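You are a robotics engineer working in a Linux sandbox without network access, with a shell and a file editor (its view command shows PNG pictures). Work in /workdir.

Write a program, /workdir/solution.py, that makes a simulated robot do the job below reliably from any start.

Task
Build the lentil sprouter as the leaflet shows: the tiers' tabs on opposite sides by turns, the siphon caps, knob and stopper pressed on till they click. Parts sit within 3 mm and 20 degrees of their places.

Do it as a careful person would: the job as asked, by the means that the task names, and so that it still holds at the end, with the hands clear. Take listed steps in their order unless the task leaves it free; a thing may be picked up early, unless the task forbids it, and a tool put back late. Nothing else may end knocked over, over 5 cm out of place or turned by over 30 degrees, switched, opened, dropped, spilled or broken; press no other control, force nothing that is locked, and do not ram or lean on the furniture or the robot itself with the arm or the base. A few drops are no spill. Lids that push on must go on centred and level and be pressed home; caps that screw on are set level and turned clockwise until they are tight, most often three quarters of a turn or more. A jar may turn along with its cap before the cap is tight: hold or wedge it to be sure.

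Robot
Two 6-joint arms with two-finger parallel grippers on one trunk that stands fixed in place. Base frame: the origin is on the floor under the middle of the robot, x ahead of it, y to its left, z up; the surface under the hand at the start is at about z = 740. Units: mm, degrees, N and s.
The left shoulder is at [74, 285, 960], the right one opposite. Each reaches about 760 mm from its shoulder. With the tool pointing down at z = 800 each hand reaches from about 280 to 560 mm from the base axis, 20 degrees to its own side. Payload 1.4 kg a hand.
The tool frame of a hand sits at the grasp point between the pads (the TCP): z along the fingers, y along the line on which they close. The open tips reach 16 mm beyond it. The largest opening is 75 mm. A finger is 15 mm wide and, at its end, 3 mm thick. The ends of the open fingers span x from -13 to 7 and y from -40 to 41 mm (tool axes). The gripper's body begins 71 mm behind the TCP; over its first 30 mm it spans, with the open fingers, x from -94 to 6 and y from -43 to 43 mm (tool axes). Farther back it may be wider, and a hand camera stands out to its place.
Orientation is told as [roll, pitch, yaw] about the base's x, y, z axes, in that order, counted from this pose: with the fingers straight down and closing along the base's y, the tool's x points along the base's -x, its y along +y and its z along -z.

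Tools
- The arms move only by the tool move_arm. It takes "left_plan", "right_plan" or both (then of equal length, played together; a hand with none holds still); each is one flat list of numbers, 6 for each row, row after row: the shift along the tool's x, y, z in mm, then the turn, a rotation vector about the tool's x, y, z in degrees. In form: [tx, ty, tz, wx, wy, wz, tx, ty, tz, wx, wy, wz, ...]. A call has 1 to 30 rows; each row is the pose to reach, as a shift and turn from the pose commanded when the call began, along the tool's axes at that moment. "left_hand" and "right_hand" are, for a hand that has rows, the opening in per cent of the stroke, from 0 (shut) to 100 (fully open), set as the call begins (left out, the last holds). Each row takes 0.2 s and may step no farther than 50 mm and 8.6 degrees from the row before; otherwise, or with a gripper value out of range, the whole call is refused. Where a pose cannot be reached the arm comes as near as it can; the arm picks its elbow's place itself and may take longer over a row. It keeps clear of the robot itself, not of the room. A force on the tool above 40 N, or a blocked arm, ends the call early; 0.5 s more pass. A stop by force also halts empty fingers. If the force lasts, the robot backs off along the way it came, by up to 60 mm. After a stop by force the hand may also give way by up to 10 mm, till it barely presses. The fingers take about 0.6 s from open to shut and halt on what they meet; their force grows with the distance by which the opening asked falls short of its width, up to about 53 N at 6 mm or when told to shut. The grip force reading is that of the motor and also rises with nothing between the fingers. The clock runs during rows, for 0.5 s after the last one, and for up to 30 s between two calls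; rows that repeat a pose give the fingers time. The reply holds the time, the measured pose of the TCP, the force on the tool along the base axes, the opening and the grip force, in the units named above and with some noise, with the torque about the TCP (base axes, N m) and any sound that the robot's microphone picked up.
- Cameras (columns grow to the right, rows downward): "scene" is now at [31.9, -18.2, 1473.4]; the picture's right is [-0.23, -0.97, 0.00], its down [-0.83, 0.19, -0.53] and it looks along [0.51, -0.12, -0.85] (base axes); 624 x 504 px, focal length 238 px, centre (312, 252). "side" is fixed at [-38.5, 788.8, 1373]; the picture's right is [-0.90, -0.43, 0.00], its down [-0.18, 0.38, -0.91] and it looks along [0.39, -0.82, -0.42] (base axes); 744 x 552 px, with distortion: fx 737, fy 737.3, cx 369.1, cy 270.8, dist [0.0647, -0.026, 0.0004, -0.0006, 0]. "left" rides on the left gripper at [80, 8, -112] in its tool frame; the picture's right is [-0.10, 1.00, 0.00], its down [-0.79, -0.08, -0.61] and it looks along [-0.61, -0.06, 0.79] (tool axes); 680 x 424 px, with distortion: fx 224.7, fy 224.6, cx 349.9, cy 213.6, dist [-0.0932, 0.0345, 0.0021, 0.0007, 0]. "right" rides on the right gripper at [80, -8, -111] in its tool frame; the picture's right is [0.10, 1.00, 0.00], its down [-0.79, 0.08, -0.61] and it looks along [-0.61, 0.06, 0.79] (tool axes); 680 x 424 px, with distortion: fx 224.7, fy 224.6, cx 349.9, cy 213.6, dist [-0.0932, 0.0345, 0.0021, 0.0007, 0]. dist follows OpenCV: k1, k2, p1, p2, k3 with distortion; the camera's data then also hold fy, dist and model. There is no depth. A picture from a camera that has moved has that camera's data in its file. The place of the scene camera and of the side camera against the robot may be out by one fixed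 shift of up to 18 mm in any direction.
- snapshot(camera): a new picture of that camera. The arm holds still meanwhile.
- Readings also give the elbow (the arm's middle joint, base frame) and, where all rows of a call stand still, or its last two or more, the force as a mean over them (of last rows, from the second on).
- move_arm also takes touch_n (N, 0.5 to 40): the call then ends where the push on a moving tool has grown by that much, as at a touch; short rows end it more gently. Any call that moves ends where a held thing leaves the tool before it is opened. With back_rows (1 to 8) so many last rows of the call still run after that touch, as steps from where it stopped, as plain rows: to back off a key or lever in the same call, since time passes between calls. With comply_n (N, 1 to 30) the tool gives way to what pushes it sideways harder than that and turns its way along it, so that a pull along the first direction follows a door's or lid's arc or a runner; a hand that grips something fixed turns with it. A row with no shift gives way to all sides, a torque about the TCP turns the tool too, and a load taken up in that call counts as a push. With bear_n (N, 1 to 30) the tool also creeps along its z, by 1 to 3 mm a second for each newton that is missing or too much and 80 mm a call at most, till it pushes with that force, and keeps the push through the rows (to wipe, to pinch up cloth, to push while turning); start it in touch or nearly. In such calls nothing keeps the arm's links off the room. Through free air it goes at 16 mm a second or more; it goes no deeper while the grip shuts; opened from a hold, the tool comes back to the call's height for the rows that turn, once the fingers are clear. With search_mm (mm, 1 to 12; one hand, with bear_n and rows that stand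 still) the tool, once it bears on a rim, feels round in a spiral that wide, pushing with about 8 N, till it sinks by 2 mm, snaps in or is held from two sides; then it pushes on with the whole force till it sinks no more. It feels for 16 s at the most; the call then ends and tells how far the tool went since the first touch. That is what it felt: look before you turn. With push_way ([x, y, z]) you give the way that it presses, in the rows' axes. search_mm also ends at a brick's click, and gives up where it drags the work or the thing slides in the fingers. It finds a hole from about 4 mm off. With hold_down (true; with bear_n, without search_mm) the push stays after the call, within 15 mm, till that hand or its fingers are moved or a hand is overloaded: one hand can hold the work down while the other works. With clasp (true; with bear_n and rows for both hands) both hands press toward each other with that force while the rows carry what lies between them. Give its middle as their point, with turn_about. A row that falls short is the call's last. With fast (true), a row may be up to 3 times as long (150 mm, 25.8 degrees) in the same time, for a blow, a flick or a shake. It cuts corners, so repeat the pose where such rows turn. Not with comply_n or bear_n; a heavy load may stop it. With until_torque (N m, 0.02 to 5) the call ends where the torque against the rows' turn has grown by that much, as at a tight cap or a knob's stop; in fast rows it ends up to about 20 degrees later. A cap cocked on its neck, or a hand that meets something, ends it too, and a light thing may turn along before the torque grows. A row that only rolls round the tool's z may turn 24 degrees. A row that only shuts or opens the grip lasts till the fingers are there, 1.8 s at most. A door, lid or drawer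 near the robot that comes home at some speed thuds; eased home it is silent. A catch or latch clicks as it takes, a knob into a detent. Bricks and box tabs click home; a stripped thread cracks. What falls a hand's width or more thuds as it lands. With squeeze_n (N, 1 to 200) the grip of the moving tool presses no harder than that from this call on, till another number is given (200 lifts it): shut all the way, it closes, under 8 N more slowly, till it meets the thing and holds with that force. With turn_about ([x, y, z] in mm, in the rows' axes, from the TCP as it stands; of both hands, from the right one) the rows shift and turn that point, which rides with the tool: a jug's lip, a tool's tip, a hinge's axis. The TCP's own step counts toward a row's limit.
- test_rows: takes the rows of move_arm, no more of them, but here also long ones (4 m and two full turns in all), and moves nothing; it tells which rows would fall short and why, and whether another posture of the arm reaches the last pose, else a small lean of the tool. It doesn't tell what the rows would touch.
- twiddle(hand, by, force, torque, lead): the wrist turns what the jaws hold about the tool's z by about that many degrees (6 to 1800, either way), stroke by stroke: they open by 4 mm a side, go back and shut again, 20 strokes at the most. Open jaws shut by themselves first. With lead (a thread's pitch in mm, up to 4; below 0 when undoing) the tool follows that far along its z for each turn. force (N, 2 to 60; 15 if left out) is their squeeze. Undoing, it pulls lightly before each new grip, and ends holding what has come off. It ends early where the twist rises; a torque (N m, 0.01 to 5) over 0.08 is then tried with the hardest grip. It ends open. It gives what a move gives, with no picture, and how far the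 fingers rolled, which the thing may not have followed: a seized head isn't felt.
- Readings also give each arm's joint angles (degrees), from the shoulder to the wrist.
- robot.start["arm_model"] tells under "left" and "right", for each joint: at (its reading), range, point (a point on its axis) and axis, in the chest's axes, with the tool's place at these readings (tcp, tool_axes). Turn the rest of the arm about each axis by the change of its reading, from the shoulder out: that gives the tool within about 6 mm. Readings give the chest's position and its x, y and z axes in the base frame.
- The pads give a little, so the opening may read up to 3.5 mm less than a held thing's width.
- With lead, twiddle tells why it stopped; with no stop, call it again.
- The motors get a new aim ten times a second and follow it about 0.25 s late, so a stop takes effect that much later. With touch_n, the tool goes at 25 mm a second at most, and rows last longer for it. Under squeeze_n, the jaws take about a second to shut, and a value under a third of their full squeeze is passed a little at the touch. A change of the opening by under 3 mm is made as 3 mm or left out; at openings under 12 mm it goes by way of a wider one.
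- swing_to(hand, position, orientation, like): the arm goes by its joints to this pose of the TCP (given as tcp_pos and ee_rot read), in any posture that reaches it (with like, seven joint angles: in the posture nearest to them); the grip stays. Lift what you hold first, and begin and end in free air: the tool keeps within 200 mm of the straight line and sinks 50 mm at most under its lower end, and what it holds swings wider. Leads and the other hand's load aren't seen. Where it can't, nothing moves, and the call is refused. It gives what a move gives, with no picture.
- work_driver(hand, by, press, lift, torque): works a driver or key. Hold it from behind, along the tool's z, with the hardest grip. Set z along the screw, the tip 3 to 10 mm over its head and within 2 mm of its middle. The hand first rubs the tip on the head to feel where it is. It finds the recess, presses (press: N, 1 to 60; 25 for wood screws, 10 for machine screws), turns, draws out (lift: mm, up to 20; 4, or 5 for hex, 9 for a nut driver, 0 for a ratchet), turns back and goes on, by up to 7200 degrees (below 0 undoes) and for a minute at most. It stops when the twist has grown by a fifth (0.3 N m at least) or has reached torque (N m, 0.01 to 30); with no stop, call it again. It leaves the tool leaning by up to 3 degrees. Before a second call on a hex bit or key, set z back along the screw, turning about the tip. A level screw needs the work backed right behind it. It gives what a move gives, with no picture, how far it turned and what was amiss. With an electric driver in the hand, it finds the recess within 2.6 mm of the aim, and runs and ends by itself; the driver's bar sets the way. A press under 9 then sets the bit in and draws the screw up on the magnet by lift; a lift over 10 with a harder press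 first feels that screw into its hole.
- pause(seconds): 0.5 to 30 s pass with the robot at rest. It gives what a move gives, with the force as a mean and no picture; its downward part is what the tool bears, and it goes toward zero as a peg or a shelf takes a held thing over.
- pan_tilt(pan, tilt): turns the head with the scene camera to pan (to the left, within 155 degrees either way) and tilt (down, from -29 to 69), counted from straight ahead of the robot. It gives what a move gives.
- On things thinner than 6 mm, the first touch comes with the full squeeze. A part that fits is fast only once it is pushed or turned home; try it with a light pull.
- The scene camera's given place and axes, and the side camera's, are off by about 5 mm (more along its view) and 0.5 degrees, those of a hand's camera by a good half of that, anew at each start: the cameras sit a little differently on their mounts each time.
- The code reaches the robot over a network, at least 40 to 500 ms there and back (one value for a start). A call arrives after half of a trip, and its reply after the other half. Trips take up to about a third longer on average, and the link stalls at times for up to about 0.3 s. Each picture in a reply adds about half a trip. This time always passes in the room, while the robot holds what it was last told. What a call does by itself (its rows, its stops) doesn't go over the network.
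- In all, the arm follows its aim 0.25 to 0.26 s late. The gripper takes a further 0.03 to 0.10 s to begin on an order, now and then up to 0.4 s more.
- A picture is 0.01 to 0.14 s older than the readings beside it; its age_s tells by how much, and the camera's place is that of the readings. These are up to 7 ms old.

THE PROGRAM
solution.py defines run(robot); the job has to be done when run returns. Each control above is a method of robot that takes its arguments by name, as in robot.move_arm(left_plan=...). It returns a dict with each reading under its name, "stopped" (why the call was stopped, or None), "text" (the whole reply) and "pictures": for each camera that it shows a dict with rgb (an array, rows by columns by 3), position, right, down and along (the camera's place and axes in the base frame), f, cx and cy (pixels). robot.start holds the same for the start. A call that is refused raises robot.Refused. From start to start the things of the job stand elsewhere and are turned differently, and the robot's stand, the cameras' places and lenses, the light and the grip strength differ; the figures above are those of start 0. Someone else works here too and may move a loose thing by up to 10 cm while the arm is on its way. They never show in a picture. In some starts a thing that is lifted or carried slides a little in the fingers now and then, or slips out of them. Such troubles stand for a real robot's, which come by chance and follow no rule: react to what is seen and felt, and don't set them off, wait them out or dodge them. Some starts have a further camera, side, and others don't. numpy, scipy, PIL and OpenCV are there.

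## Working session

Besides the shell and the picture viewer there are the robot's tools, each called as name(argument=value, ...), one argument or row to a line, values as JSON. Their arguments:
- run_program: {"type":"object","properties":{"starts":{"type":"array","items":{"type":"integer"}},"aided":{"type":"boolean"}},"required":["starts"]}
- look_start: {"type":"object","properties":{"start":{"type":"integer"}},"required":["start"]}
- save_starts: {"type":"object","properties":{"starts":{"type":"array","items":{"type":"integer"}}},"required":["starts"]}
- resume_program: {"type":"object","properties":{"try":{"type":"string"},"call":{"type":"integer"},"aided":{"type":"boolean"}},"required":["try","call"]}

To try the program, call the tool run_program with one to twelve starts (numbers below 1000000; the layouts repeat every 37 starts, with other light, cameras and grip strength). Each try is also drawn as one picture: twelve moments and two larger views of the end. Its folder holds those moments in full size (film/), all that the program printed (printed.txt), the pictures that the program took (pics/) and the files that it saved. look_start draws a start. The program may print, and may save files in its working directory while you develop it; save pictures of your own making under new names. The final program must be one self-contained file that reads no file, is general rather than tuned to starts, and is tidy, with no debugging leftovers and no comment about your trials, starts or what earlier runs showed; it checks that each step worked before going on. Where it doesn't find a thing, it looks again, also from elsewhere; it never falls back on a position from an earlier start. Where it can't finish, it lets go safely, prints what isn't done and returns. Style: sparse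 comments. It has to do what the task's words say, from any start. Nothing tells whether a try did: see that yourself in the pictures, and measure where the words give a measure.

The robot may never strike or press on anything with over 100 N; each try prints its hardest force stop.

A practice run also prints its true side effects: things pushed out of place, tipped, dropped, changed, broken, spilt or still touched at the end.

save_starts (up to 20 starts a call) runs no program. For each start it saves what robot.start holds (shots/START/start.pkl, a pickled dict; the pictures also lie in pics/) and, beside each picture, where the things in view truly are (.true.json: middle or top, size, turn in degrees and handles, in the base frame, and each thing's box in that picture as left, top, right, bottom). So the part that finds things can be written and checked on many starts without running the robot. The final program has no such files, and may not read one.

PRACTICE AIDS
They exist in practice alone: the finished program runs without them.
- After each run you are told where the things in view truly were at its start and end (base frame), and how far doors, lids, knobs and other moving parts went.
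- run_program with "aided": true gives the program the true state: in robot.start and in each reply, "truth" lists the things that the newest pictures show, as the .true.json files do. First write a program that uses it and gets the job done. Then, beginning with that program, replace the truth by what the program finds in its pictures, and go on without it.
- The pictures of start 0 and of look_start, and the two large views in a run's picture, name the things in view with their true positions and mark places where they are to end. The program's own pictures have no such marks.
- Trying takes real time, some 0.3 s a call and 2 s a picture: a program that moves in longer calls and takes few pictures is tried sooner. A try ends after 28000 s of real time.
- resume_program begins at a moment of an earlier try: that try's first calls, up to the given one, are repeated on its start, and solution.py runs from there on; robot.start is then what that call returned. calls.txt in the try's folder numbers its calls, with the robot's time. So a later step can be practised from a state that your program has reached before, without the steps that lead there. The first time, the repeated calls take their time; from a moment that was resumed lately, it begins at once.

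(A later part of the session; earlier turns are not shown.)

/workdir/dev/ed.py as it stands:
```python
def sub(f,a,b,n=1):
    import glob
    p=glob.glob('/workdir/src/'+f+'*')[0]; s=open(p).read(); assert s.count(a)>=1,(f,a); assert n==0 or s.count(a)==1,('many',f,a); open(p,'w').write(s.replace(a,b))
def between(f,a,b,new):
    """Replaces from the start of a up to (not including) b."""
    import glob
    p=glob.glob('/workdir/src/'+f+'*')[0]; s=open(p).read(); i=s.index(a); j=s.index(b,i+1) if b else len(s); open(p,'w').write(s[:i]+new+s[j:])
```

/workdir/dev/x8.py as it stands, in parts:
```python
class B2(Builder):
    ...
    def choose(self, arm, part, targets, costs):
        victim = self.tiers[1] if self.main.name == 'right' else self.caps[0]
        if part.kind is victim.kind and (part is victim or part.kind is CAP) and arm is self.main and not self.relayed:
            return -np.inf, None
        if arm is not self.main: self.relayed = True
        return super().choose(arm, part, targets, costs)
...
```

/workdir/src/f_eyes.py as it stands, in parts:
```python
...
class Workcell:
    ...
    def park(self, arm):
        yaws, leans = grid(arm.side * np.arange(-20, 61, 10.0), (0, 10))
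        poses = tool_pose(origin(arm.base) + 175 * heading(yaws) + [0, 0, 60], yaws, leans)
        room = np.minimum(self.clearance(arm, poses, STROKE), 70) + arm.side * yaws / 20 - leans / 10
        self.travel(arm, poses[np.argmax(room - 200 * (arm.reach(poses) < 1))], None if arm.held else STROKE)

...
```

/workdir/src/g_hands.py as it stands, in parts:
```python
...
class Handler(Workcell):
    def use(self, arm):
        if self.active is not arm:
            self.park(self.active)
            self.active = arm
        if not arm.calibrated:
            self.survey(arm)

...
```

```bash
cd /workdir/dev && python mk.py x7.py && wc -l ../solution.py ../src/*.py && cat mk.py && cat x7.py && cat x8.py
```

```text
  2010 ../solution.py
   138 ../src/a_geometry.py
   217 ../src/b_vision.py
   304 ../src/c_arm.py
   162 ../src/d_parts.py
    80 ../src/e_room.py
   468 ../src/f_eyes.py
   297 ../src/g_hands.py
   288 ../src/h_build.py
  3964 total
# mk.py main.py | final : builds ../solution.py
import glob,sys,re
src=''.join(open(f).read() for f in sorted(glob.glob('/workdir/src/[a-y]_*.py')))
if sys.argv[1]=='final':
    src=''.join(l for l in src.splitlines(True) if not l.rstrip().endswith('# dev'))+'\n\ndef run(robot):\n    Builder(robot).build()\n'
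else:
    src+=open('/workdir/dev/hooks.py').read()+open(sys.argv[1]).read()
compile(src,'solution.py','exec')
open('/workdir/solution.py','w').write(src)
def main(robot):
    Builder(robot).build()
def run(robot): dev_run(robot, main)
class B2(Builder):
    relayed = False
    def choose(self, arm, part, targets, costs):
        victim = self.tiers[1] if self.main.name == 'right' else self.caps[0]
        if part.kind is victim.kind and (part is victim or part.kind is CAP) and arm is self.main and not self.relayed:
            return -np.inf, None
        if arm is not self.main: self.relayed = True
        return super().choose(arm, part, targets, costs)
    def to_do(self):
        left = super().to_do()
        return left if len(left) > (6 if self.main and self.main.name == 'right' else 7) else {}
def main(robot):
    B2(robot).build()
def run(robot): dev_run(robot, main)
```

```bash
cd /workdir/src && cat h_build.py
```

```text
# ---------------------------------------------------------------- the job

TRIES = 6
# Push fits: where the foot of the part enters (x, z on what takes it), and how far it then sinks.
FITS = {CAP: (24.0, 29.5, 19.5), KNOB: (0.0, 24.0, 14.0), STOPPER: (35.0, 20.5, 9.0)}


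class Builder(Handler):
    def __init__(self, robot):
        super().__init__(robot)
        self.ready, self.troubles, self.doubts = False, 0, []

    def take_stock(self):
        self.get_bearings()
        self.main = self.active = min(self.arms, key=lambda arm: norm(self.bowl.middle - origin(arm.base)))
        views = self.survey(self.main)
        self.find(views, self.parts)
        if not all(part.mark for part in self.parts):
            views += self.survey(self.main)
            self.find(views, self.parts)
        self.review(views)
        self.room.heights[:] = np.inf
        for view in views:
            self.room.carve(view, 800)
        self.room.find_table()
        self.room.update(self.parts)
        for part in self.parts[1:5]:
            for view in views if part.mark else ():
                self.find_turn(view, part)
        self.ready = True

    def prospects(self, spot):
        """How well each loose part could be taken in its turn, with the stack growing at spot."""
        merits = {}
        for part, height in zip(self.parts[1:], (50, 86, 122, 158, 158, 158, 158, 182, 200)):
            self.parts[0] = Part('stack', Kind(66, height, [(66, 0)], (0, 0, 0)), None)
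            self.parts[0].put(shift(*spot))
            if part.mark and not part.built:
                merits[part] = np.clip(self.rate(self.main, part.pose @ holds(part), part).max(), 0, 190)
        self.parts[0] = self.bowl
        return merits

    def make_room(self):
        """Moves away the parts that the stack would shut in as it grows."""
        for part, merit in self.prospects(self.bowl.spot).items():
            if merit < 130 and part.mark and self.rate(self.main, part.pose @ holds(part), part).max() > merit + 30:
                log('make room', part.name, merit)  # dev
                self.locate(part)
                self.rearrange(part)

    def place_bowl(self):
        """Brings the bowl nearer if it stands where the arm is too stretched for fine work."""
        arm, bowl = self.main, self.bowl
        self.locate(bowl)

        def strain(spot):
            return 1.5 * max(norm((spot - origin(arm.base))[:2]) - 460, 0)

        def worth(spot):
            return sum(self.prospects(spot).values()) - strain(spot)

        if strain(bowl.spot) > 100:
            spots = self.sites(bowl)[:, :3]
            gains = np.array([worth(spot) for spot in spots]) - worth(bowl.spot)
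            log('bowl sites', spots, gains)  # dev
            if (gains > 60).any():
                targets, costs = shift(*spots[gains > 60].T) @ bowl.attitude, -gains[gains > 60]
                merit, hold = self.choose(arm, bowl, targets, costs)
                if np.isfinite(merit):
                    self.take(arm, bowl, hold)
                    self.set_down(arm, self.aim(arm, targets, costs))
                    self.locate(bowl)
        bowl.built = True

    def hover(self, seats, costs, back=0.0):
        """Holds the load over the best of the seats on the stack's top part, and sees that this is still there."""
        arm, top = self.main, self.stack[-1]
        for _ in range(3):
            before = shift(*top.mark.point)
            seat = self.aim(arm, before @ seats, costs)
            tool = seat @ inverse(arm.grip)
            above = lifted(shift(*-back * heading(bearing(tool[:3, 0]))) @ tool, RISE)
            self.travel(arm, above, then=tool)
            view = self.look(arm)
            if top.seen is not view:
                if not self.inspect(arm, top):
                    raise Failed(f'the {top.name} is not in sight')
                if norm(top.mark.point - origin(before)) < 3:
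                    self.travel(arm, above, then=tool)
                    view = self.look(arm)
            if norm(top.mark.point - origin(before)) < 8:
                self.measure_load(arm, view)
                return shift(*top.mark.point) @ inverse(before) @ seat, view
        raise Failed('the stack does not stay in its place')

    def find_way_in(self, entry, sink, play):
        """Pokes about entry, always where the opening is likeliest to be, until the held part sinks in."""
        arm = self.main
        arm.clicked = False
        big, pokes = arm.held.kind.big, np.zeros((0, 3))
        offsets = np.column_stack(grid(np.arange(-7, 7.1, 0.5), np.arange(-7, 7.1, 0.5), [0]))
        chance = np.exp(-norm(offsets) / 1.2)
        covers = norm(offsets[:, None] - offsets) < play
        for attempt in range(12):
            goal = shift(*offsets[np.argmax(covers @ chance)]) @ entry @ inverse(arm.grip)
            for height in (13, 8, 4):
                if height < arm.pose[2, 3] - goal[2, 3] + 4:
                    arm.go(lifted(goal, height), 6)
            arm.lower(lifted(goal, -sink - 3), 4, 2)
            reached = origin(arm.pose @ arm.grip - entry)
            if -4 < reached[2] < -0.8 and not big:
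                arm.lower(lifted(arm.pose, -sink - 3), 10, 2)
                reached = origin(arm.pose @ arm.grip - entry)
            log('poke', offsets[np.argmax(covers @ chance)], reached)  # dev
            pokes = np.vstack([pokes, reached])
            # The shallowest poke tells how high the rim truly is.
            inside = pokes[:, 2] < (min(attempt / 2 - 2.5, -1) if big else np.clip(pokes[:, 2].max(), 0, 6) - 5)
            if inside[-1] or arm.clicked:
                return
            chance = np.exp(-norm(offsets) / 1.2)
            for poke, went_in in zip(pokes, inside):
                chance *= np.where(norm((offsets - poke)[:, :2]) < play, 5 if went_in else 0.15, 1)
            arm.go(lifted(arm.pose, max(9 - reached[2], 5)))
        raise Failed(f'the {arm.held.name} does not go in')

    def straighten(self, middle):
        """Nested parts have play: slides the top one, whose middle this is, toward the bowl's axis."""
        arm = self.main
        way = (self.bowl.mark.point - middle) * [1, 1, 0]
        goal = shift(*way * min(1, 3 / (norm(way) + 1e-9))) @ arm.pose
        for _ in range(3):
            if norm(origin(arm.pose - goal)[:2]) > 0.7:
                arm.go(goal)
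        log('straighten', way, origin(arm.pose - goal))  # dev

    def is_nested(self, part, seat):
        if norm(part.mark.point - origin(seat)) > 10:
            return False
        self.cover(part.seen, part)
        fit = fit_part(part.seen, part, part.pose, (3, 3, 3, 3, 3))
        miss = origin(fit.motion @ part.pose - seat)
        log('nested', miss, 'tilt', fit.tilt, 'q %.2f' % fit.quality, 'yaw %.1f of %.1f' % (part.yaw, bearing(seat[:3, 0]))); side(self, part.name, self.stack[-1].name, 'bowl')  # dev
        highest = miss[2] + part.kind.radius * norm((fit.motion @ part.pose)[:2, 2])
        return highest < 3.6 and norm(miss) < 4.5 and abs(wrap(part.yaw - bearing(seat[:3, 0]))) < 7

    def stack_on(self, part):
        arm, beneath = self.main, self.stack[-1]
        yaw = self.room.depth - 90 if beneath is self.bowl else beneath.yaw + (0 if part is self.lid else 180)
        place = shift(z=beneath.kind.height - NEST) @ turn(Z, yaw)
        # Where the wrist can't turn far enough, the part is set on at another turn and taken again.
        seats, costs = place @ turn(Z, TURNS), np.where(TURNS == 0, 0, 100 + np.abs(TURNS))
        if not self.troubles:
            self.make_room()
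        for _ in range(7):
            self.locate(part)
            if self.is_nested(part, shift(*beneath.mark.point) @ place):
                part.built = True
                return self.stack.append(part)
            if self.fetch(part, seats, costs):
                seat, _ = self.hover(seats, costs)
                save_state(self, 'over_' + part.name.split()[0])  # dev
                self.find_way_in(lifted(seat, NEST), NEST, 2.0)
                self.straighten(origin(arm.pose @ arm.grip))
                seat[:2, 3] = self.let_go(arm)[:2, 3]
                part.put(seat, 3, 0.5)
                arm.rise(RISE)
        raise Failed(f'the {part.name} does not sit right')

    def press_on(self, part):
        base = self.stack[-1]
        x, z, sink = FITS[part.kind]
        for _ in range(7):
            self.locate(part)
            if part.upright and not part.on_table and norm((part.mark.point - origin(base.pose @ shift(x)))[:2]) < 4.5:
                if not any(self.press_top(part) for _ in range(3)):
                    self.doubts.append(f'the {part.name} was pressed hard, but no click was heard')
                part.built = True
            elif self.fetch(part, base.attitude @ shift(x, 0, z - sink) @ turn(Z, TURNS), 0 * TURNS):
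                self.push_in(part)
            if part.built:
                side(self, part.name, base.name)  # dev
                return
        raise Failed(f'the {part.name} does not click on')

    def push_in(self, part):
        arm, base = self.main, self.stack[-1]
        x, z, sink = FITS[part.kind]
        seat, view = self.hover(base.attitude @ shift(x, 0, z - sink) @ turn(Z, TURNS), 0 * TURNS, 8)
        hole = self.find_turn(view, base) if part.kind is CAP else None
        entry = lifted(seat, sink)
        log('entry', None if hole is None else hole - origin(base.pose @ shift(x, 0, z)))  # dev
        entry[:3, 3] = origin(base.pose @ shift(x, 0, z)) if hole is None else hole
        self.entry = entry; save_state(self, 'over_' + part.name.split()[-1])  # dev
        self.find_way_in(entry, sink, 1.5)
        if not arm.clicked:
            arm.push(30, sink)
        log('pushed', arm.clicked, origin(arm.pose @ arm.grip - entry))  # dev
        part.built = arm.clicked
        if part.built:
            self.straighten(base.mark.point + origin(arm.pose @ arm.grip - entry))
        slid = (self.let_go(arm) - entry)[:3, 3] * [1, 1, 0]
        base.put(base.pose, 2, 0.4)
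        part.put(shift(*slid - [0, 0, sink]) @ entry, 3, 3)
        arm.rise(RISE)

    def press_top(self, part):
        """Presses a part home with the shut fingertips; tells whether it clicked."""
        arm, top = self.main, origin(part.pose @ shift(z=part.kind.height))
        yaw, lean = grid(TURNS, np.arange(0, 51, 5))
        # A leaning finger touches with its front corner.
        poses = tool_pose(top, yaw, lean) @ shift(-1 - 5.5 * ramp(lean, 0, 5), 0, -TIP)
        room = self.clearance(arm, lifted(poses, -3), 0, [part])
        merit = 15 * np.minimum(room, 8) + 20 * np.minimum(arm.reach(poses, lifted(poses, RISE)), 5) - lean
        goal = poses[np.argmax(merit - self.bad_luck(poses))]
        self.travel(arm, lifted(goal, RISE), 0, then=goal)
        self.look(arm)
        arm.go(lifted(goal, 20))
        arm.clicked = False
        arm.lower(lifted(goal, -12), 4, 2)
        arm.push(34, FITS[part.kind][2])
        log('pressed top', arm.clicked, origin(arm.pose - goal))  # dev
        arm.go(lifted(arm.pose, 30), 8)
        return arm.clicked

    def add_cap(self):
        """Takes first a cap that has gone astray, lest it be built in, or else the one nearest the growing stack."""
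        def leisure(cap):
            return norm(cap.spot - self.bowl.spot) - 40 * cap.lying - 1000 * (not cap.on_table) if cap.mark else -np.inf

        self.press_on(min((cap for cap in self.caps if not cap.built), key=leisure))

    def free_hand(self):
        """Backs off from what the hand was doing, and puts down what it holds."""
        arm = self.active
        if not arm.held and arm.gap < 30:
            arm.set_gap(30)
        if self.clearance(arm, arm.pose, arm.gap) < 25 or arm.pose[2, 3] < TABLE + 90:
            arm.rise(RISE)
        if arm.held:
            upright = (arm.pose @ arm.grip)[2, 2] > 0.9
            self.set_down(arm, self.aim(arm, *self.table_targets(arm.held, upright)))

    def withdraw(self):
        self.free_hand()
        self.park(self.active)

    def attempt(self, step):
        """Tries a step, and counts how often in a row something has gone wrong."""
        try:
            if self.troubles:
                self.free_hand()
            step()
            self.troubles = 0
        except (Failed, ValueError, cv2.error) as trouble:
            print(f'Trouble: {trouble}.')
            log('TROUBLE', trouble, '' if isinstance(trouble, Failed) else traceback.format_exc()); side(self, *[p.name for p in self.parts if not p.mark], 'xx')  # dev
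            self.troubles += 1
            if self.last_goal is not None:
                self.bad_goals.append(self.last_goal)
        return not self.troubles

    def to_do(self):
        """The steps that are left, in the leaflet's order."""
        steps = [('finding the parts', self.take_stock, self.ready),
                 ('placing the bowl', self.place_bowl, self.bowl.built)]
        caps = sum(cap.built for cap in self.caps)
        for count, tier in enumerate(self.tiers):
            steps += [(f'stacking the {tier.name}', partial(self.stack_on, tier), tier.built),
                      (f'pressing a cap into the {tier.name}', self.add_cap, caps > count)]
        steps += [('putting the lid on', partial(self.stack_on, self.lid), self.lid.built)]
        steps += [(f'pressing the {part.name} on', partial(self.press_on, part), part.built)
                  for part in (self.knob, self.stopper)]
        return {name: step for name, step, done in steps if not done}

    def build(self):
        for _ in range(40):
            if not self.to_do() or self.troubles >= TRIES:
                break
            name = next(iter(self.to_do()))  # dev
            self.attempt(next(iter(self.to_do().values())))
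            if not self.troubles: log('DONE', name); save_state(self, 'done%d' % (11 - len(self.to_do())))  # dev
        if not any(self.attempt(self.withdraw) for _ in range(TRIES)):
            print('The hand could not be drawn back.')
        for doubt in self.doubts:
            print(f'Not sure: {doubt}.')
        print(f"Not done: {', '.join(self.to_do())}." if self.to_do() else 'The sprouter is built.')
```

```bash
cd /workdir/src && cat g_hands.py
```

```text
# ---------------------------------------------------------------- handling

RISE = 40.0
TURNS = np.arange(-180, 180, 10.0)


def pinch(top, yaw, lean, depth):
    """The tool pose whose fingertips lie about the plumb line through top and reach down by depth."""
    pose = tool_pose(top, yaw, lean) @ shift(0, 0, 3 - TIP)
    return lifted(pose, top[..., 2] - depth - carry(pose, finger_piece(0, 1, 0))[..., 2].min(-1))


def holds(part):
    """The ways to take a part as it stands or lies, as tool poses in its own axes."""
    kind = part.kind
    if part.upright:
        yaw, lean, side = grid(TURNS, np.arange(-5, 56, 5), (-1, 1) if kind.wall else (0,))
        top = np.array([0, 0, kind.hold_top])
        if kind.wall:
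            # The flat pads have to lie evenly on the curved wall.
            back = (kind.hold_depth - 6) / 2 * (np.tan(np.radians(42 - lean)) - np.tan(np.radians(lean)))
            top = top + (side * (kind.wall + 1.7))[:, None] * heading(yaw + 90) - back[:, None] * heading(yaw)
        return pinch(top, yaw, lean, kind.hold_depth)
    if not part.lying:
        return inverse(part.pose) @ pinch(part.mark.point, *grid(TURNS, np.arange(-30, 56, 5)), kind.height - 6)
    way, skew, lean = grid((0, 90, 180, 270), (0, 10, -10, 20, -20), np.arange(-30, 49, 6))
    along = bearing(part.attitude[:3, 2]) + skew
    top = part.middle + (1.5 * (way % 180 == 0))[:, None] * heading(along)
    keep = (way % 180 == 0) | (lean % 12 == 0) & (lean > -10)
    return (inverse(part.pose) @ pinch(top, along + way, lean, kind.radius - 1.5))[keep]


def squared(part, tool):
    """The pose of a part once it is gripped: the pads turn a lying one into line."""
    skew = wrap(4 * (bearing(tool[..., :3, 1]) - bearing(part.attitude[:3, 2]))) / 4
    return shift(*part.middle) @ turn(Z, skew * part.lying) @ shift(*-part.middle) @ part.pose


class Handler(Workcell):
    def use(self, arm):
        if self.active is not arm:
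            self.park(self.active)
            self.active = arm
        if not arm.calibrated:
            self.survey(arm)

    def close_looks(self, arm, part):
        """Up to four views of a part from near by, each from another side."""
        tried = []
        while len(tried) < 4 and part.mark:
            poses, distance, swing, lean, room = self.viewpoints(arm, part.middle, (200, 230, 260, 300, 350), (8, 16))
            if not len(poses):
                return
            merit = np.minimum(room, 25) * 6 - distance / 2 - np.abs(swing) / 5 - self.bad_luck(poses)
            if part.upright and not (part.kind is STOPPER and part.tumbled):
                merit -= np.maximum(lean, 10)
            else:
                facing = (origin(poses @ arm.mount) - part.middle) @ part.attitude[:3, 2] / distance
                merit -= 150 * np.abs(np.abs(facing) - 0.7)
            for earlier in tried:
                merit += np.minimum(np.abs(swing - earlier), 45) * 2
            tried.append(swing[np.argmax(merit)])
            self.travel(arm, poses[np.argmax(merit)], None if arm.held or arm.gap > 20 else STROKE)
            view = self.look(arm)
            if part.mark:
                yield view

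    def inspect(self, arm, part):
        """Looks until it is known how the part lies and is turned."""
        views = []
        for view in self.close_looks(arm, part):
            views.append(view)
            if not part.kind.big:
                if len(views) > 1 and self.confirm(views, part):
                    return True
            elif part.seen is view or (part.kind.hole and self.find_tilt(view, part)):
                if part.built or not part.kind.hole or self.find_turn(view, part, 0.27 - 0.05 * len(views)) is not None:
                    return True
        return False

    def confirm(self, views, part):
        """Settles from close views whether a small part stands or lies, and which end is which."""
        for view in views:
            self.cover(view, part)
        misfit, pose = self.posture(views, part, part.spot)
        log('  confirm', part.name, '%.2f' % misfit, origin(pose @ shift(z=part.kind.height / 2)) - part.middle, pose[2, 2], part.attitude[2, 2])  # dev
        if misfit > 0.45:
            return False
        if part.lying or abs(pose[2, 2]) < 0.9:
            part.put(pose, 3)
            part.tumbled = True
        trust = sum(self.right_way(view, part) for view in views)
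        if part.kind is STOPPER and not part.tumbled:
            trust += 4 * part.attitude[2, 2]
        if trust < 0:
            part.put(part.flipped, 3)
        return abs(trust) > 0.9 - 0.15 * len(views)

    def look_over(self, arm, target):
        """Two steep views of a place, from different sides."""
        views = []
        for swing_wish in (-35, 35):
            poses, distance, swing, lean, room = self.viewpoints(arm, target, (210, 250, 300, 350), (8, 16))
            if len(poses):
                merit = np.minimum(room, 25) * 6 - distance / 2 - np.abs(swing - swing_wish) - 2 * np.maximum(lean, 5)
                self.travel(arm, poses[np.argmax(merit - self.bad_luck(poses))], STROKE)
                views.append(self.look(arm))
        return views

    def locate(self, part):
        arm, top = self.main, self.stack[-1]
        self.use(arm)
        for _ in range(3):
            if part.mark and self.inspect(arm, part):
                return self.room.update([part])
            part.mark = None
            views = self.look_over(arm, top.middle) if top.built else []
            if part.last_spot is not None and norm((part.last_spot - top.middle)[:2]) > 60:
                views += self.look_over(arm, np.append(part.last_spot[:2], TABLE))
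            views += self.survey(arm)
            self.find(views, [other for other in self.parts if not other.built])
            for view in views:
                self.cover(view)
                self.room.carve(view, 800)
        raise Failed(f'the {part.name} is not to be found')

    def bad_luck(self, poses):
        """A cost for poses like those at which something went wrong."""
        cost = np.zeros(len(poses))
        for goal in self.bad_goals:
            near = norm(origin(poses - goal)) < 40
            cost += 60 * near * (np.trace(poses[:, :3, :3] @ goal[:3, :3].T, axis1=1, axis2=2) > 1 + 2 * np.cos(0.4))
        return cost

    def rate(self, arm, poses, part, least=1.5):
        """How easily the hand takes or leaves a part at each tool pose; minus infinity where it can't."""
        keys = np.round(1000 * poses.reshape(-1, 16) + 0.123).astype(int)
        _, first, spread = np.unique(keys, axis=0, return_index=True, return_inverse=True)
        unique = poses.reshape(-1, 4, 4)[first]
        merit = np.full(len(unique), -np.inf)
        reach = arm.reach(unique, lifted(unique, RISE))
        usable = np.flatnonzero((reach > 0) & (np.abs(unique[:, 2, 1]) < 0.5))
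        stages = (0, part.kind.width), (0, part.kind.opening), (RISE / 2, part.kind.opening)
        for first in range(0, len(usable), 500):
            batch = usable[first:first + 500]
            room = np.min([self.clearance(arm, lifted(unique[batch], up), gap, [part]) for up, gap in stages], 0)
            ease = 60 * np.log(np.clip(room, 1, 14)) + 30 * np.minimum(room - 1, 0)
            merit[batch] = np.where(room > least, ease, -np.inf) + 20 * np.log(np.minimum(reach[batch], 15) + 2)
        merit -= self.bad_luck(unique)
        return merit[spread.ravel()].reshape(poses.shape[:-2])

    def choose(self, arm, part, targets, costs):
        """The best hold by which the part can be taken and left at one of the targets, and its merit."""
        ways = holds(part)
        picks = part.pose @ ways
        own = part.distance(carry(picks, hand_balls(part.kind.opening)[0])) - hand_balls(part.kind.opening)[1]
        merit = self.rate(arm, picks, part) + np.where(own.min(-1) > 2, 8 * np.minimum(own.min(-1), 5), -np.inf)
        ways, merit = ways[np.isfinite(merit)], merit[np.isfinite(merit)]
        if not len(ways):
            return -np.inf, None
        lean = -np.degrees(np.arcsin(np.clip(ways[:, 2, 0], -1, 1)))
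        merit -= part.upright * np.abs(lean - 12) * (0.4 if part.kind.big else 1.0)
        grips = inverse(squared(part, part.pose @ ways)) @ part.pose @ ways
        merit -= 3 * norm(to_twist(inverse(grips) @ ways)[:, 3:])
        total = merit + self.rate(arm, targets[:, None] @ grips, part) - costs[:, None]
        way = np.argmax(total.max(0))
        target = np.argmax(total[:, way])  # dev
        log('choose', arm.name, part.name, len(ways), 'merit %.0f of %.0f, cost %.0f' % (merit[way], total.max(), costs[target]), 'lean %.0f' % -np.degrees(np.arcsin((part.pose @ ways[way])[2, 0])), arm.joints(part.pose @ ways[way]), arm.joints(targets[target] @ ways[way]))  # dev
        return total.max(), ways[way]

    def take(self, arm, part, hold):
        kind, planned = part.kind, part.pose
        self.travel(arm, lifted(planned @ hold, RISE), kind.opening, then=planned @ hold)
        for height in (kind.hold_depth + 5, 0):
            self.look(arm)
            if not part.mark or norm(origin(part.pose - planned)) > 8:
                raise Failed(f'the {part.name} has been moved')
            goal = shift(*origin(part.pose - planned)) @ lifted(planned @ hold, height)
            arm.lower(goal, pace=6)
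            if norm(origin(arm.pose - goal)) > 1.5:
                arm.lower(goal)
            if arm.pose[2, 3] > goal[2, 3] + 4:
                raise Failed(f'something is in the way of the {part.name}')
        self.look(arm)
        if not part.mark:
            raise Failed(f'the {part.name} has been moved')
        pose = squared(part, arm.pose)
        arm.set_gap(0, 4)
        if not kind.width / 2 < arm.gap < (kind.height if abs(hold[2, 1]) > 0.7 else kind.width) + 3:
            raise Failed(f'the fingers missed the {part.name}')
        arm.held, arm.grip = part, inverse(arm.pose) @ pose
        arm.grip[1, 3] = inverse(hold)[1, 3] if kind.wall else -arm.grip[1, 2] * kind.height / 2
        part.mark, part.built = None, False
        log('grip', part.name, to_twist(hold @ arm.grip))  # dev
        arm.rise(RISE)

    def aim(self, arm, targets, costs):
        """The best of the targets for the part in the hand."""
        merit = self.rate(arm, targets @ inverse(arm.grip), arm.held, least=-1.5) - costs
        if not np.isfinite(merit.max()):
            raise Failed(f'there is no way to put the {arm.held.name} down')
        return targets[np.argmax(merit)]

    def measure_load(self, arm, view):
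        """Where the part truly hangs in the fingers."""
        part = arm.held
        self.cover(view, part)
        pose = arm.pose @ arm.grip
        if part.kind is TIER:
            view.hide(carry(pose, TAB), 3)
        if part.kind.big:
            fit = fit_part(view, part, pose, (3, 3, 5, 1.5, 1.5), (12, 8, 5, 2.5, 2.5))
        else:
            # Only the ends are of use: the flanks lie against the fingers or mirror what is below.
            across = arm.pose[:3, 1]
            fit = Fit(view, [carry(pose, part.kind.body)], part.colour, (0.5, 0.5, 5), (10, 6, 3, 2.5), 80,
                      usable=lambda points: np.abs((points - origin(pose)) @ across) < 0.55 * part.kind.radius)
        log('  held', part.name, type(fit).__name__, 'shown %.2f q %.2f' % (fit.shown, fit.quality), fit.shift, fit.tilt)  # dev
        if fit.quality > 0.45:
            arm.grip = inverse(arm.pose) @ fit.motion @ pose

    def let_go(self, arm):
        part, pose = arm.held, arm.pose @ arm.grip
        arm.set_gap(part.kind.opening, 4)
        arm.held = None
        return pose

    def sites(self, part, count=8):
        """Free places on the table that the main arm reaches with ease."""
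        spots = self.room.cells[::3, ::3].reshape(-1, 3) + [0, 0, 6]
        reach = norm((spots - origin(self.main.base))[:, :2])
        spots = spots[(reach > 220) & (reach < 560) & self.room.on_table(spots, part.kind.radius + 30)]
        free = np.min([self.room.distance(spots)] + [other.distance(spots) for other in self.standing()
                                                      if other is not part], 0) - part.kind.radius
        merit = np.minimum(free, 90) - np.abs(norm((spots - origin(self.main.base))[:, :2]) - 350) / 3
        merit[free < 15] = -np.inf
        sites = []
        while len(sites) < count and np.isfinite(merit.max()):
            sites.append((*spots[np.argmax(merit), :2], TABLE, merit.max()))
            merit[norm(spots - spots[np.argmax(merit)]) < 45] = -np.inf
        return np.reshape(sites, (-1, 4))

    def table_targets(self, part, upright):
        """Poses on the table, with their costs; a lying part is to be stood up, or else laid to suit that."""
        sites = self.sites(part)
        if not len(sites):
            raise Failed('there is no free place on the table')
        index, yaw, tilt = grid(range(len(sites)), TURNS, (0,) if upright else (12, 18, 24, 90, 105, 120))
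        sites = sites[index.astype(int)]
        outward = bearing(sites[:, :3] - origin(self.main.base))
        costs = 2 * tilt - sites[:, 3] / 2 + (tilt > 45) * (120 + 2 * np.abs(wrap(yaw + 180 - outward)))
        return resting(part.kind, sites, yaw, tilt), costs

    def set_down(self, arm, target):
        part = arm.held
        self.travel(arm, lifted(target @ inverse(arm.grip), RISE), then=target @ inverse(arm.grip))
        self.look(arm)
        tool = target @ inverse(arm.grip)
        arm.go(lifted(tool, 22))
        arm.lower(lifted(tool, -12), 4, 2)
        log('set down', origin(arm.pose @ arm.grip - target)); side(self, part.name)  # dev
        if arm.pose[2, 3] > tool[2, 3] + 12:
            raise Failed(f'something is in the way under the {part.name}')
        pose = self.let_go(arm)
        middle, axis = origin(pose @ shift(z=part.kind.height / 2)), pose[:3, 2]
        if axis[2] > 0.8:
            part.put(shift(*pose[:2, 3], TABLE) @ turn(Z, bearing(pose[:3, 0])))
        else:
            part.put(resting(part.kind, np.append(middle[:2], TABLE), bearing(axis), 90))
        arm.rise(RISE)
        side(self, part.name)  # dev

    def rearrange(self, part):
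        """Stands a part up, or moves it to where the main arm can work with it."""
        targets, costs = self.table_targets(part, part.upright)
        for arm in sorted(self.arms, key=lambda arm: arm is not self.main):
            merit, hold = self.choose(arm, part, targets, costs)
            if np.isfinite(merit):
                self.use(arm)
                self.take(arm, part, hold)
                return self.set_down(arm, self.aim(arm, targets, costs))
        raise Failed(f'neither hand can take the {part.name}')

    def fetch(self, part, seats, costs):
        """Takes a part into the main hand so that it can be left at one of the seats on the stack.

        Where that can't be done as the part lies, it is only rearranged, and this gives False.
        """
        if part.upright:
            merit, hold = self.choose(self.main, part, shift(*self.stack[-1].mark.point) @ seats, costs)
            if np.isfinite(merit):
                self.take(self.main, part, hold)
                return True
        self.rearrange(part)
        return False
```

```bash
cd /workdir/src && cat e_room.py && sed -n 1,230p f_eyes.py
```

```text
# ---------------------------------------------------------------- the room

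class Room:
    """The table, and how high things stand on it: space is free where a view shows the table through it."""

    CELL = 6.0
    CORNER = np.array([-60.0, -780.0, TABLE])
    SHAPE = (180, 260, 60)
    TALLEST = 290

    def __init__(self):
        self.cells = self.CORNER + self.CELL * np.stack(np.mgrid[:self.SHAPE[0], :self.SHAPE[1], :1], -1)[:, :, 0]
        self.heights = np.full(self.SHAPE[:2], np.inf)
        self.depth = self.front = self.end = self.field = self.built_from = None

    def carve(self, view, reach):
        table = (likeness(view.smooth, 'table') > 0.4).astype(np.float32)
        table = cv2.erode(table, np.ones((2, 2))) * (1 - view.hidden)
        near = norm(self.cells - origin(view.pose)) < reach
        for height in (220, 170, 130, 100, 80, 60, 48, 36, 24, 12, 0):
            open_ = near & (self.heights > height)
            if TABLE + height < view.pose[2, 3] - 50:
                free = view.sample(table, view.pixels(self.cells[open_] + [0, 0, height])) > 0.6
                self.heights[open_] = np.where(free, height, self.heights[open_])

    def find_table(self):
        labels, _ = ndimage.label(ndimage.binary_opening(self.heights == 0, iterations=2))
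        bare = self.cells[(labels > 0) & (np.bincount(labels.ravel())[labels] > 250)]
        if len(bare) < 500:
            raise Failed('the table is not in sight')
        depths = bare @ heading(np.arange(-70, 70.1, 0.5)).T
        fronts = np.percentile(depths, 0.2, axis=0)
        best = np.argmax((depths < fronts + 20).sum(0))
        self.depth, self.front = -70 + 0.5 * best, fronts[best]
        self.end = np.percentile(bare @ heading(self.depth + 90), 0.1)
        log('table', self.depth, self.front, self.end)  # dev

    def on_table(self, points, margin):
        along = points @ heading(self.depth + 90)
        return (points @ heading(self.depth) > self.front + margin) & (along > self.end + margin)

    def spot(self, along, depth):
        """The point on the table so far from its right end and from its front."""
        return origin(turn(Z, self.depth) @ shift(self.front + depth, self.end + along, TABLE))

    def edge(self):
        return [np.array([self.spot(start + along, depth) for along in (0, 60) for depth in (-22, 0)])
                for start in range(0, 780, 60)]

    def assume(self, height, back):
        """Before the table has been looked over: things of this height, up to the depth back."""
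        depth = self.cells @ heading(self.depth)
        self.build(np.where(depth < back, height, np.inf))

    def update(self, parts):
        """What stands where these parts are is no clutter."""
        for part in parts:
            if part.mark:
                near = norm((self.cells - part.middle)[..., :2]) < part.kind.radius + (28 if part.kind.big else 16)
                self.heights[near & self.on_table(self.cells, 0)] = 0
        if not np.array_equal(self.heights, self.built_from):
            self.build(self.heights)

    def build(self, heights):
        self.built_from = heights.copy()
        along = self.cells @ heading(self.depth + 90)
        heights = np.where(self.cells @ heading(self.depth) < self.front + 15, 0, heights)
        heights = np.where(along < self.end + 20, 0, heights)
        heights = ndimage.grey_opening(np.minimum(heights, self.TALLEST), (2, 2))
        solid = heights[..., None] > self.CELL * np.arange(self.SHAPE[2])
        self.field = (ndimage.distance_transform_edt(~solid) * self.CELL - self.CELL).astype(np.float32)

    def distance(self, points):
        """From points to the wall at the table's right end and to all that is not a part."""
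        index = np.moveaxis((points - self.CORNER) / self.CELL, -1, 0)
        clutter = ndimage.map_coordinates(self.field, index, order=1, mode='nearest')
        clutter = np.maximum(clutter, points[..., 2] - TABLE - self.TALLEST)
        return np.minimum(clutter, points @ heading(self.depth + 90) - self.end)


# ---------------------------------------------------------------- moving about and looking

# Middles and half sizes of the plate that carries the arms and of the arms' own feet.
BODY = np.array([((40, 0, 875), (132, 435, 20)), ((60, 300, 920), (60, 60, 40)), ((60, -300, 920), (60, 60, 40))])
# Where to look first: share of the way from right to left, depth on the table, swing and lean of the hand.
SURVEY = [(0.15, 150, 15, -10), (0.3, 260, 50, 20), (0.5, 140, -30, -10), (0.85, 160, -45, 0), (0.7, 280, 10, 25),
          (0.55, 130, 55, -10)]


class Workcell:
    def __init__(self, robot):
        self.robot = robot
        self.arms = [Arm(robot, 'right'), Arm(robot, 'left')]
        self.main, self.active = None, self.arms[0]
        self.calibration = Calibration(self.arms)
        self.room = Room()
        self.bowl, self.lid = Part('bowl', BOWL, 'white'), Part('lid', LID, 'white')
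        self.tiers = [Part(colour + ' tier', TIER, colour) for colour in ('green', 'yellow', 'orange')]
        self.caps = [Part('siphon cap', CAP, 'red') for _ in range(3)]
        self.knob, self.stopper = Part('knob', KNOB, 'wood'), Part('stopper', STOPPER, 'blue')
        self.parts = [self.bowl, *self.tiers, self.lid, *self.caps, self.knob, self.stopper]
        self.stack = [self.bowl]
        self.span, self.last_goal, self.bad_goals = None, None, []
        self.random = np.random.default_rng(0)

    def standing(self):
        return [part for part in self.parts if part.mark]

    def clearance(self, arm, poses, gap, ignore=(), load=None):
        """The least room round the hand and its load at each pose; the table counts as farther than it is."""
        points, radii = arm.balls(poses, gap)
        if load is not None:
            points = np.concatenate([points, carry(poses, load)], -2)
            radii = np.append(radii, np.zeros(len(load)))
        room = np.minimum(self.room.distance(points), points[..., 2] - TABLE + np.where(radii < 2, 8, 3))
        for middle, half in BODY:
            room = np.minimum(room, norm(np.maximum(np.abs(points - middle) - half, 0)))
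        for part in self.standing():
            near = norm(points - part.middle) < part.kind.radius + 110
            if part not in ignore and near.any():
                room[near] = np.minimum(room[near], part.distance(points[near]))
        for other in self.arms:
            if other is not arm:
                centres, sizes = other.balls(other.pose, other.gap)
                for centre, size in zip(centres[-30::2], sizes[-30::2]):
                    room = np.minimum(room, norm(points - centre) - size - 40)
        return (room - radii).min(-1)

    def travel(self, arm, goal, gap=None, then=None):
        """Takes the hand to goal by a roomy way, if it can go on from there to then."""
        arm.wobble = np.eye(4)
        self.last_goal = goal if then is None else then
        for _ in range(3):
            ends = arm.joints(np.array([goal] if then is None else [goal, then]))
            if not np.isfinite(ends).all():
                raise Failed('a pose is out of reach')
            paths = self.plan(arm, ends[0], max(arm.gap, gap or 0))
            path = next((path for path in paths if arm.admits(np.vstack([path[::2], ends[1:]]))), None)
            if path is None:
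                raise Failed('there is no free way for the hand')
            if arm.follow(path, gap):
                return
            arm.rise(20)
        raise Failed('the arm is held up on its way')

    def plan(self, arm, end, gap):
        """Paths of joint readings, best first. Each has three waypoints, which are varied while room is lacking."""
        start, load = arm.q, carry(arm.grip, arm.held.kind.hull) if arm.held else None
        blend = np.maximum(1 - np.abs(np.linspace(0, 4, 49)[:, None] - np.arange(5)), 0)

        def judge(routes):
            paths = blend @ routes
            poses = arm.pose_at(paths)
            room = self.clearance(arm, poses, gap, load=load)
            length = np.cumsum(norm(np.diff(origin(poses), axis=1)) + np.abs(np.diff(paths, axis=1)).max(-1), 1)
            length = np.pad(length, ((0, 0), (1, 0)))
            wanted = np.minimum(room[:, :1] + length / 3, room[:, -1:] + (length[:, -1:] - length) / 3)
            lack = np.maximum(np.minimum(wanted, 25) - room, 0)
            cramp = np.maximum(min(arm.slack(routes[0, ::4]).min(), 3) - arm.slack(routes).min(1), 0)
            worst = (lack * np.where(room < 8, 2, 1)).max(1) + 3 * cramp
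            return length[:, -1] + 30 * worst + 30 * lack.mean(1), worst

        routes = np.array([[start, *waypoints, end] for waypoints in self.waypoints(arm, start, end)])
        routes = routes[np.isfinite(routes).all((1, 2))]
        costs, lacks = judge(routes)
        random = self.random
        for size in np.geomspace(16, 3, 16):
            if lacks[np.argmin(costs)] < 4:
                break
            trials = routes[np.argsort(costs)[random.geometric(0.25, 32).clip(1, len(costs)) - 1]]
            change = random.normal(size=(32, 3, 6)) * (random.random((32, 3, 1)) < 0.6) + random.normal(size=(32, 1, 6))
            trials[:, 1:4] += change * size * [0.5, 0.5, 0.7, 1, 1, 1.5] * (random.random((32, 1, 6)) < 0.6)
            trials[:, 1:4] = np.clip(trials[:, 1:4], JOINT_LOW + 4, JOINT_HIGH - 4)
            routes, costs, lacks = map(np.concatenate, zip((routes, costs, lacks), (trials, *judge(trials))))
        order = np.argsort(costs)
        log('travel', arm.name, origin(arm.pose_at(end)), end, 'cost %.0f lack %.0f of %d' % (costs[order[0]], lacks[order[0]], len(costs)))  # dev
        order = order[lacks[order] < 20]
        return blend @ routes[order[np.unique(np.geomspace(1, len(order), 6).astype(int)) - 1]] if len(order) else []

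    @staticmethod
    def waypoints(arm, start, end):
        def raised(q, by, back):
            poses = lifted(shift(*np.outer(-heading(q[0]), back + np.array([0, 25, 50, 80]))) @ arm.pose_at(q), by)
            reached = arm.reach(poses) > 3
            return arm.joints(poses[np.argmax(reached)]) if reached.any() else q + [0, -by / 6, 0, 0, 0, 0]

        yield np.linspace(start, end, 5)[1:4]
        for by, back in ((30, 0), (70, 0), (120, 0), (70, 70), (190, 0), (150, 90)):
            first, middle, last = (raised(q, by, back) for q in (start, (start + end) / 2, end))
            yield (start + middle) / 2, middle, (middle + end) / 2
            yield np.linspace(first, end, 4)[:3]
            yield np.linspace(start, last, 4)[1:]
            yield np.linspace(first, last, 3)
        for reach in (230, 320):
            q = (start + end) / 2
            high = arm.joints(tool_pose(origin(arm.base) + reach * heading(q[0]) + [0, 0, 70], q[0] - q[5], 10))
            yield raised(start, 60, 0), high, raised(end, 60, 0)

    def park(self, arm):
        yaws, leans = grid(arm.side * np.arange(-20, 61, 10.0), (0, 10))
        poses = tool_pose(origin(arm.base) + 175 * heading(yaws) + [0, 0, 60], yaws, leans)
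        room = np.minimum(self.clearance(arm, poses, STROKE), 70) + arm.side * yaws / 20 - leans / 10
        self.travel(arm, poses[np.argmax(room - 200 * (arm.reach(poses) < 1))], None if arm.held else STROKE)

    def cover(self, view, part=None):
        """Marks what the hand, its load and the parts in front of part hide in a view."""
        view.hidden[:] = 0
        arm = getattr(view, 'arm', None)
        if arm:
            tool = view.pose @ inverse(from_twist(arm.errors[12:]) @ arm.mount)
            pieces = [finger_piece(k, side, view.gap) for k in range(4) for side in (-1, 1)]
            pieces += [np.column_stack(grid((-94, 7), (-45, 45), (-66, -100))),
                       np.column_stack(grid((-70, -14), (-30, 30), (-90, -150)))]
            if arm.held and arm.held is not part:
                pieces.append(carry(arm.grip, arm.held.kind.body))
            for piece in pieces:
                view.hide(carry(tool, piece), 10 if not arm.calibrated else 2 if part is arm.held else 4)
        if part is self.knob:
            # The table's wooden edge has the knob's colour.
            for piece in self.room.edge():
                view.hide(piece, 1)
        if part is None or not part.mark:
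            return
        eye = origin(view.pose)
        for other in self.standing():
            beneath = other.ground < part.ground - 5
            if other is not part and not beneath and norm(other.middle - eye) < norm(part.middle - eye):
                view.hide(other.body(), 3)
            if other.kind is TIER and other.turn_known and (other is part or not beneath):
                view.hide(carry(other.pose, TAB), 2)

    def in_view(self, view, part):
        """How much of a part's outline a view shows; none if it is far off or seen too much from the side."""
        away = part.middle - origin(view.pose)
        distance = norm(away)
        steep = -away[2] - part.kind.height / 2 > distance * (0.25 if part.kind.big else 0.1)
        if not steep or distance > (620 if part.kind.big else 400) or norm(view.flat(part.middle)) > 1.6:
            return 0.0
        self.cover(view, part)
        return view.shows(view.pixels(view.outline(part.body(), 40)[0])).mean()

    def sight(self, view, part):
        """Fits a part where it was or, failing that, near by; gives the fit, if any, and where it started from."""
        rough, good = not view.arm.calibrated, 0.55 if part.kind.big else 0.72
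        fit = None if rough else fit_part(view, part, part.pose, (5, 5, 3))
        if fit and fit.quality > good and fit.shown > 0.35 and (fit.quality > 0.75 or norm(fit.shift) < 5):
            return fit, np.zeros(3)
        if part in self.stack[:-1]:
            return None, None
        others = [other.middle for other in self.standing()
                  if other.colour == part.colour and other is not part and abs(other.ground - part.ground) < 20]
        ground = 'table' if part.on_table else None
        for score, place in best_places([view], part, part.spot, 70 if rough else 130, ground, 4):
            if score > 0.55 and all(norm((place - other)[:2]) > part.kind.radius + 4 for other in others):
                start = place - part.spot
                spread = (12, 12, 12 if rough else 2)
                fit = fit_part(view, part, shift(*start) @ part.pose, spread, (10, 7, 4, 2.5, 2.5))
                return fit if fit.quality > (good if rough else 0.75) and fit.shown > 0.35 else None, start
        return None, None

    def displace(self, part, by):
        """Notes that a part has been moved, and with it the whole stack if it is on that."""
        along = [other for other in self.standing() if other.built] if part.built else [part]
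        for other in along:
            other.put(shift(*by[:2]) @ other.pose, up=0.5)
        part.turn_known = part.built and part.turn_known

    @staticmethod
    def bare_at(view, part):
        pixels = view.pixels(part.middle + np.vstack([circle(part.kind.radius * share, 0, 16) for share in (0.2, 0.5)]))
        return (view.match('table', pixels) > 0.4).mean()

    def look(self, arm):
        """A picture from the hand. A change is believed only when a second picture, with the arm at rest, shows it."""
        for trusting in (False, True):
            if trusting:
                self.robot.pause(seconds=0.7)
            view = arm.snapshot()
            view.pose = arm.camera(view.q, arm.errors)
            arm.wobble = np.eye(4)
            if self.measure(view, trusting):
                break
        self.cover(view)
        return view

    def compare(self, view):
        """The parts that a view shows, each with its fit and its place; by how much some have moved; those gone."""
        calibrated = view.arm.calibrated
        fits, moved, gone = {}, {}, []
        for part in self.standing():
            buried = part in self.stack[1:-1] or (part.built and not part.kind.big)
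            shown = self.in_view(view, part) if not buried and (part.kind.big or calibrated) else 0
            fit, start = self.sight(view, part) if shown > 0.4 else (None, None)
            if shown > 0.4: log('    sight %-12s d %.0f shown %.2f' % (part.name, norm(part.middle - origin(view.pose)), shown), *([] if not fit else ['q %.2f' % fit.quality, start + fit.shift]))  # dev
            if fit:
                miss = start + fit.free_shift
                slack = 2 + norm(part.middle - origin(view.pose)) / 100
                steady = not calibrated or miss @ np.linalg.solve(fit.covariance + slack ** 2 * np.eye(3), miss) < 9
                if steady or part not in self.stack[:-1]:
                    fits[part] = fit, part.mark.point + miss
                    if not steady:
                        moved[part] = start + fit.shift
            elif shown > 0.8 and calibrated and not part.built and self.bare_at(view, part) > 0.8:
                gone.append(part)
        return fits, moved, gone

    def measure(self, view, trusting=True):
        """Updates the parts and refines the arm's errors from a view; False if the view is in doubt."""
```

```bash
cd /workdir/dev && python - <<'E'
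from ed import *
sub('g','''        for arm in sorted(self.arms, key=lambda arm: arm is not self.main):
            merit, hold = self.choose(arm, part, targets, costs)
            if np.isfinite(merit):
                self.use(arm)
''','''        for arm in sorted(self.arms, key=lambda arm: arm is not self.main):
            if arm is not self.active:
                self.park(self.active)
            merit, hold = self.choose(arm, part, targets, costs)
            if np.isfinite(merit):
                self.use(arm)
''')
E
python mk.py x8.py
```

```text
(no output)
```

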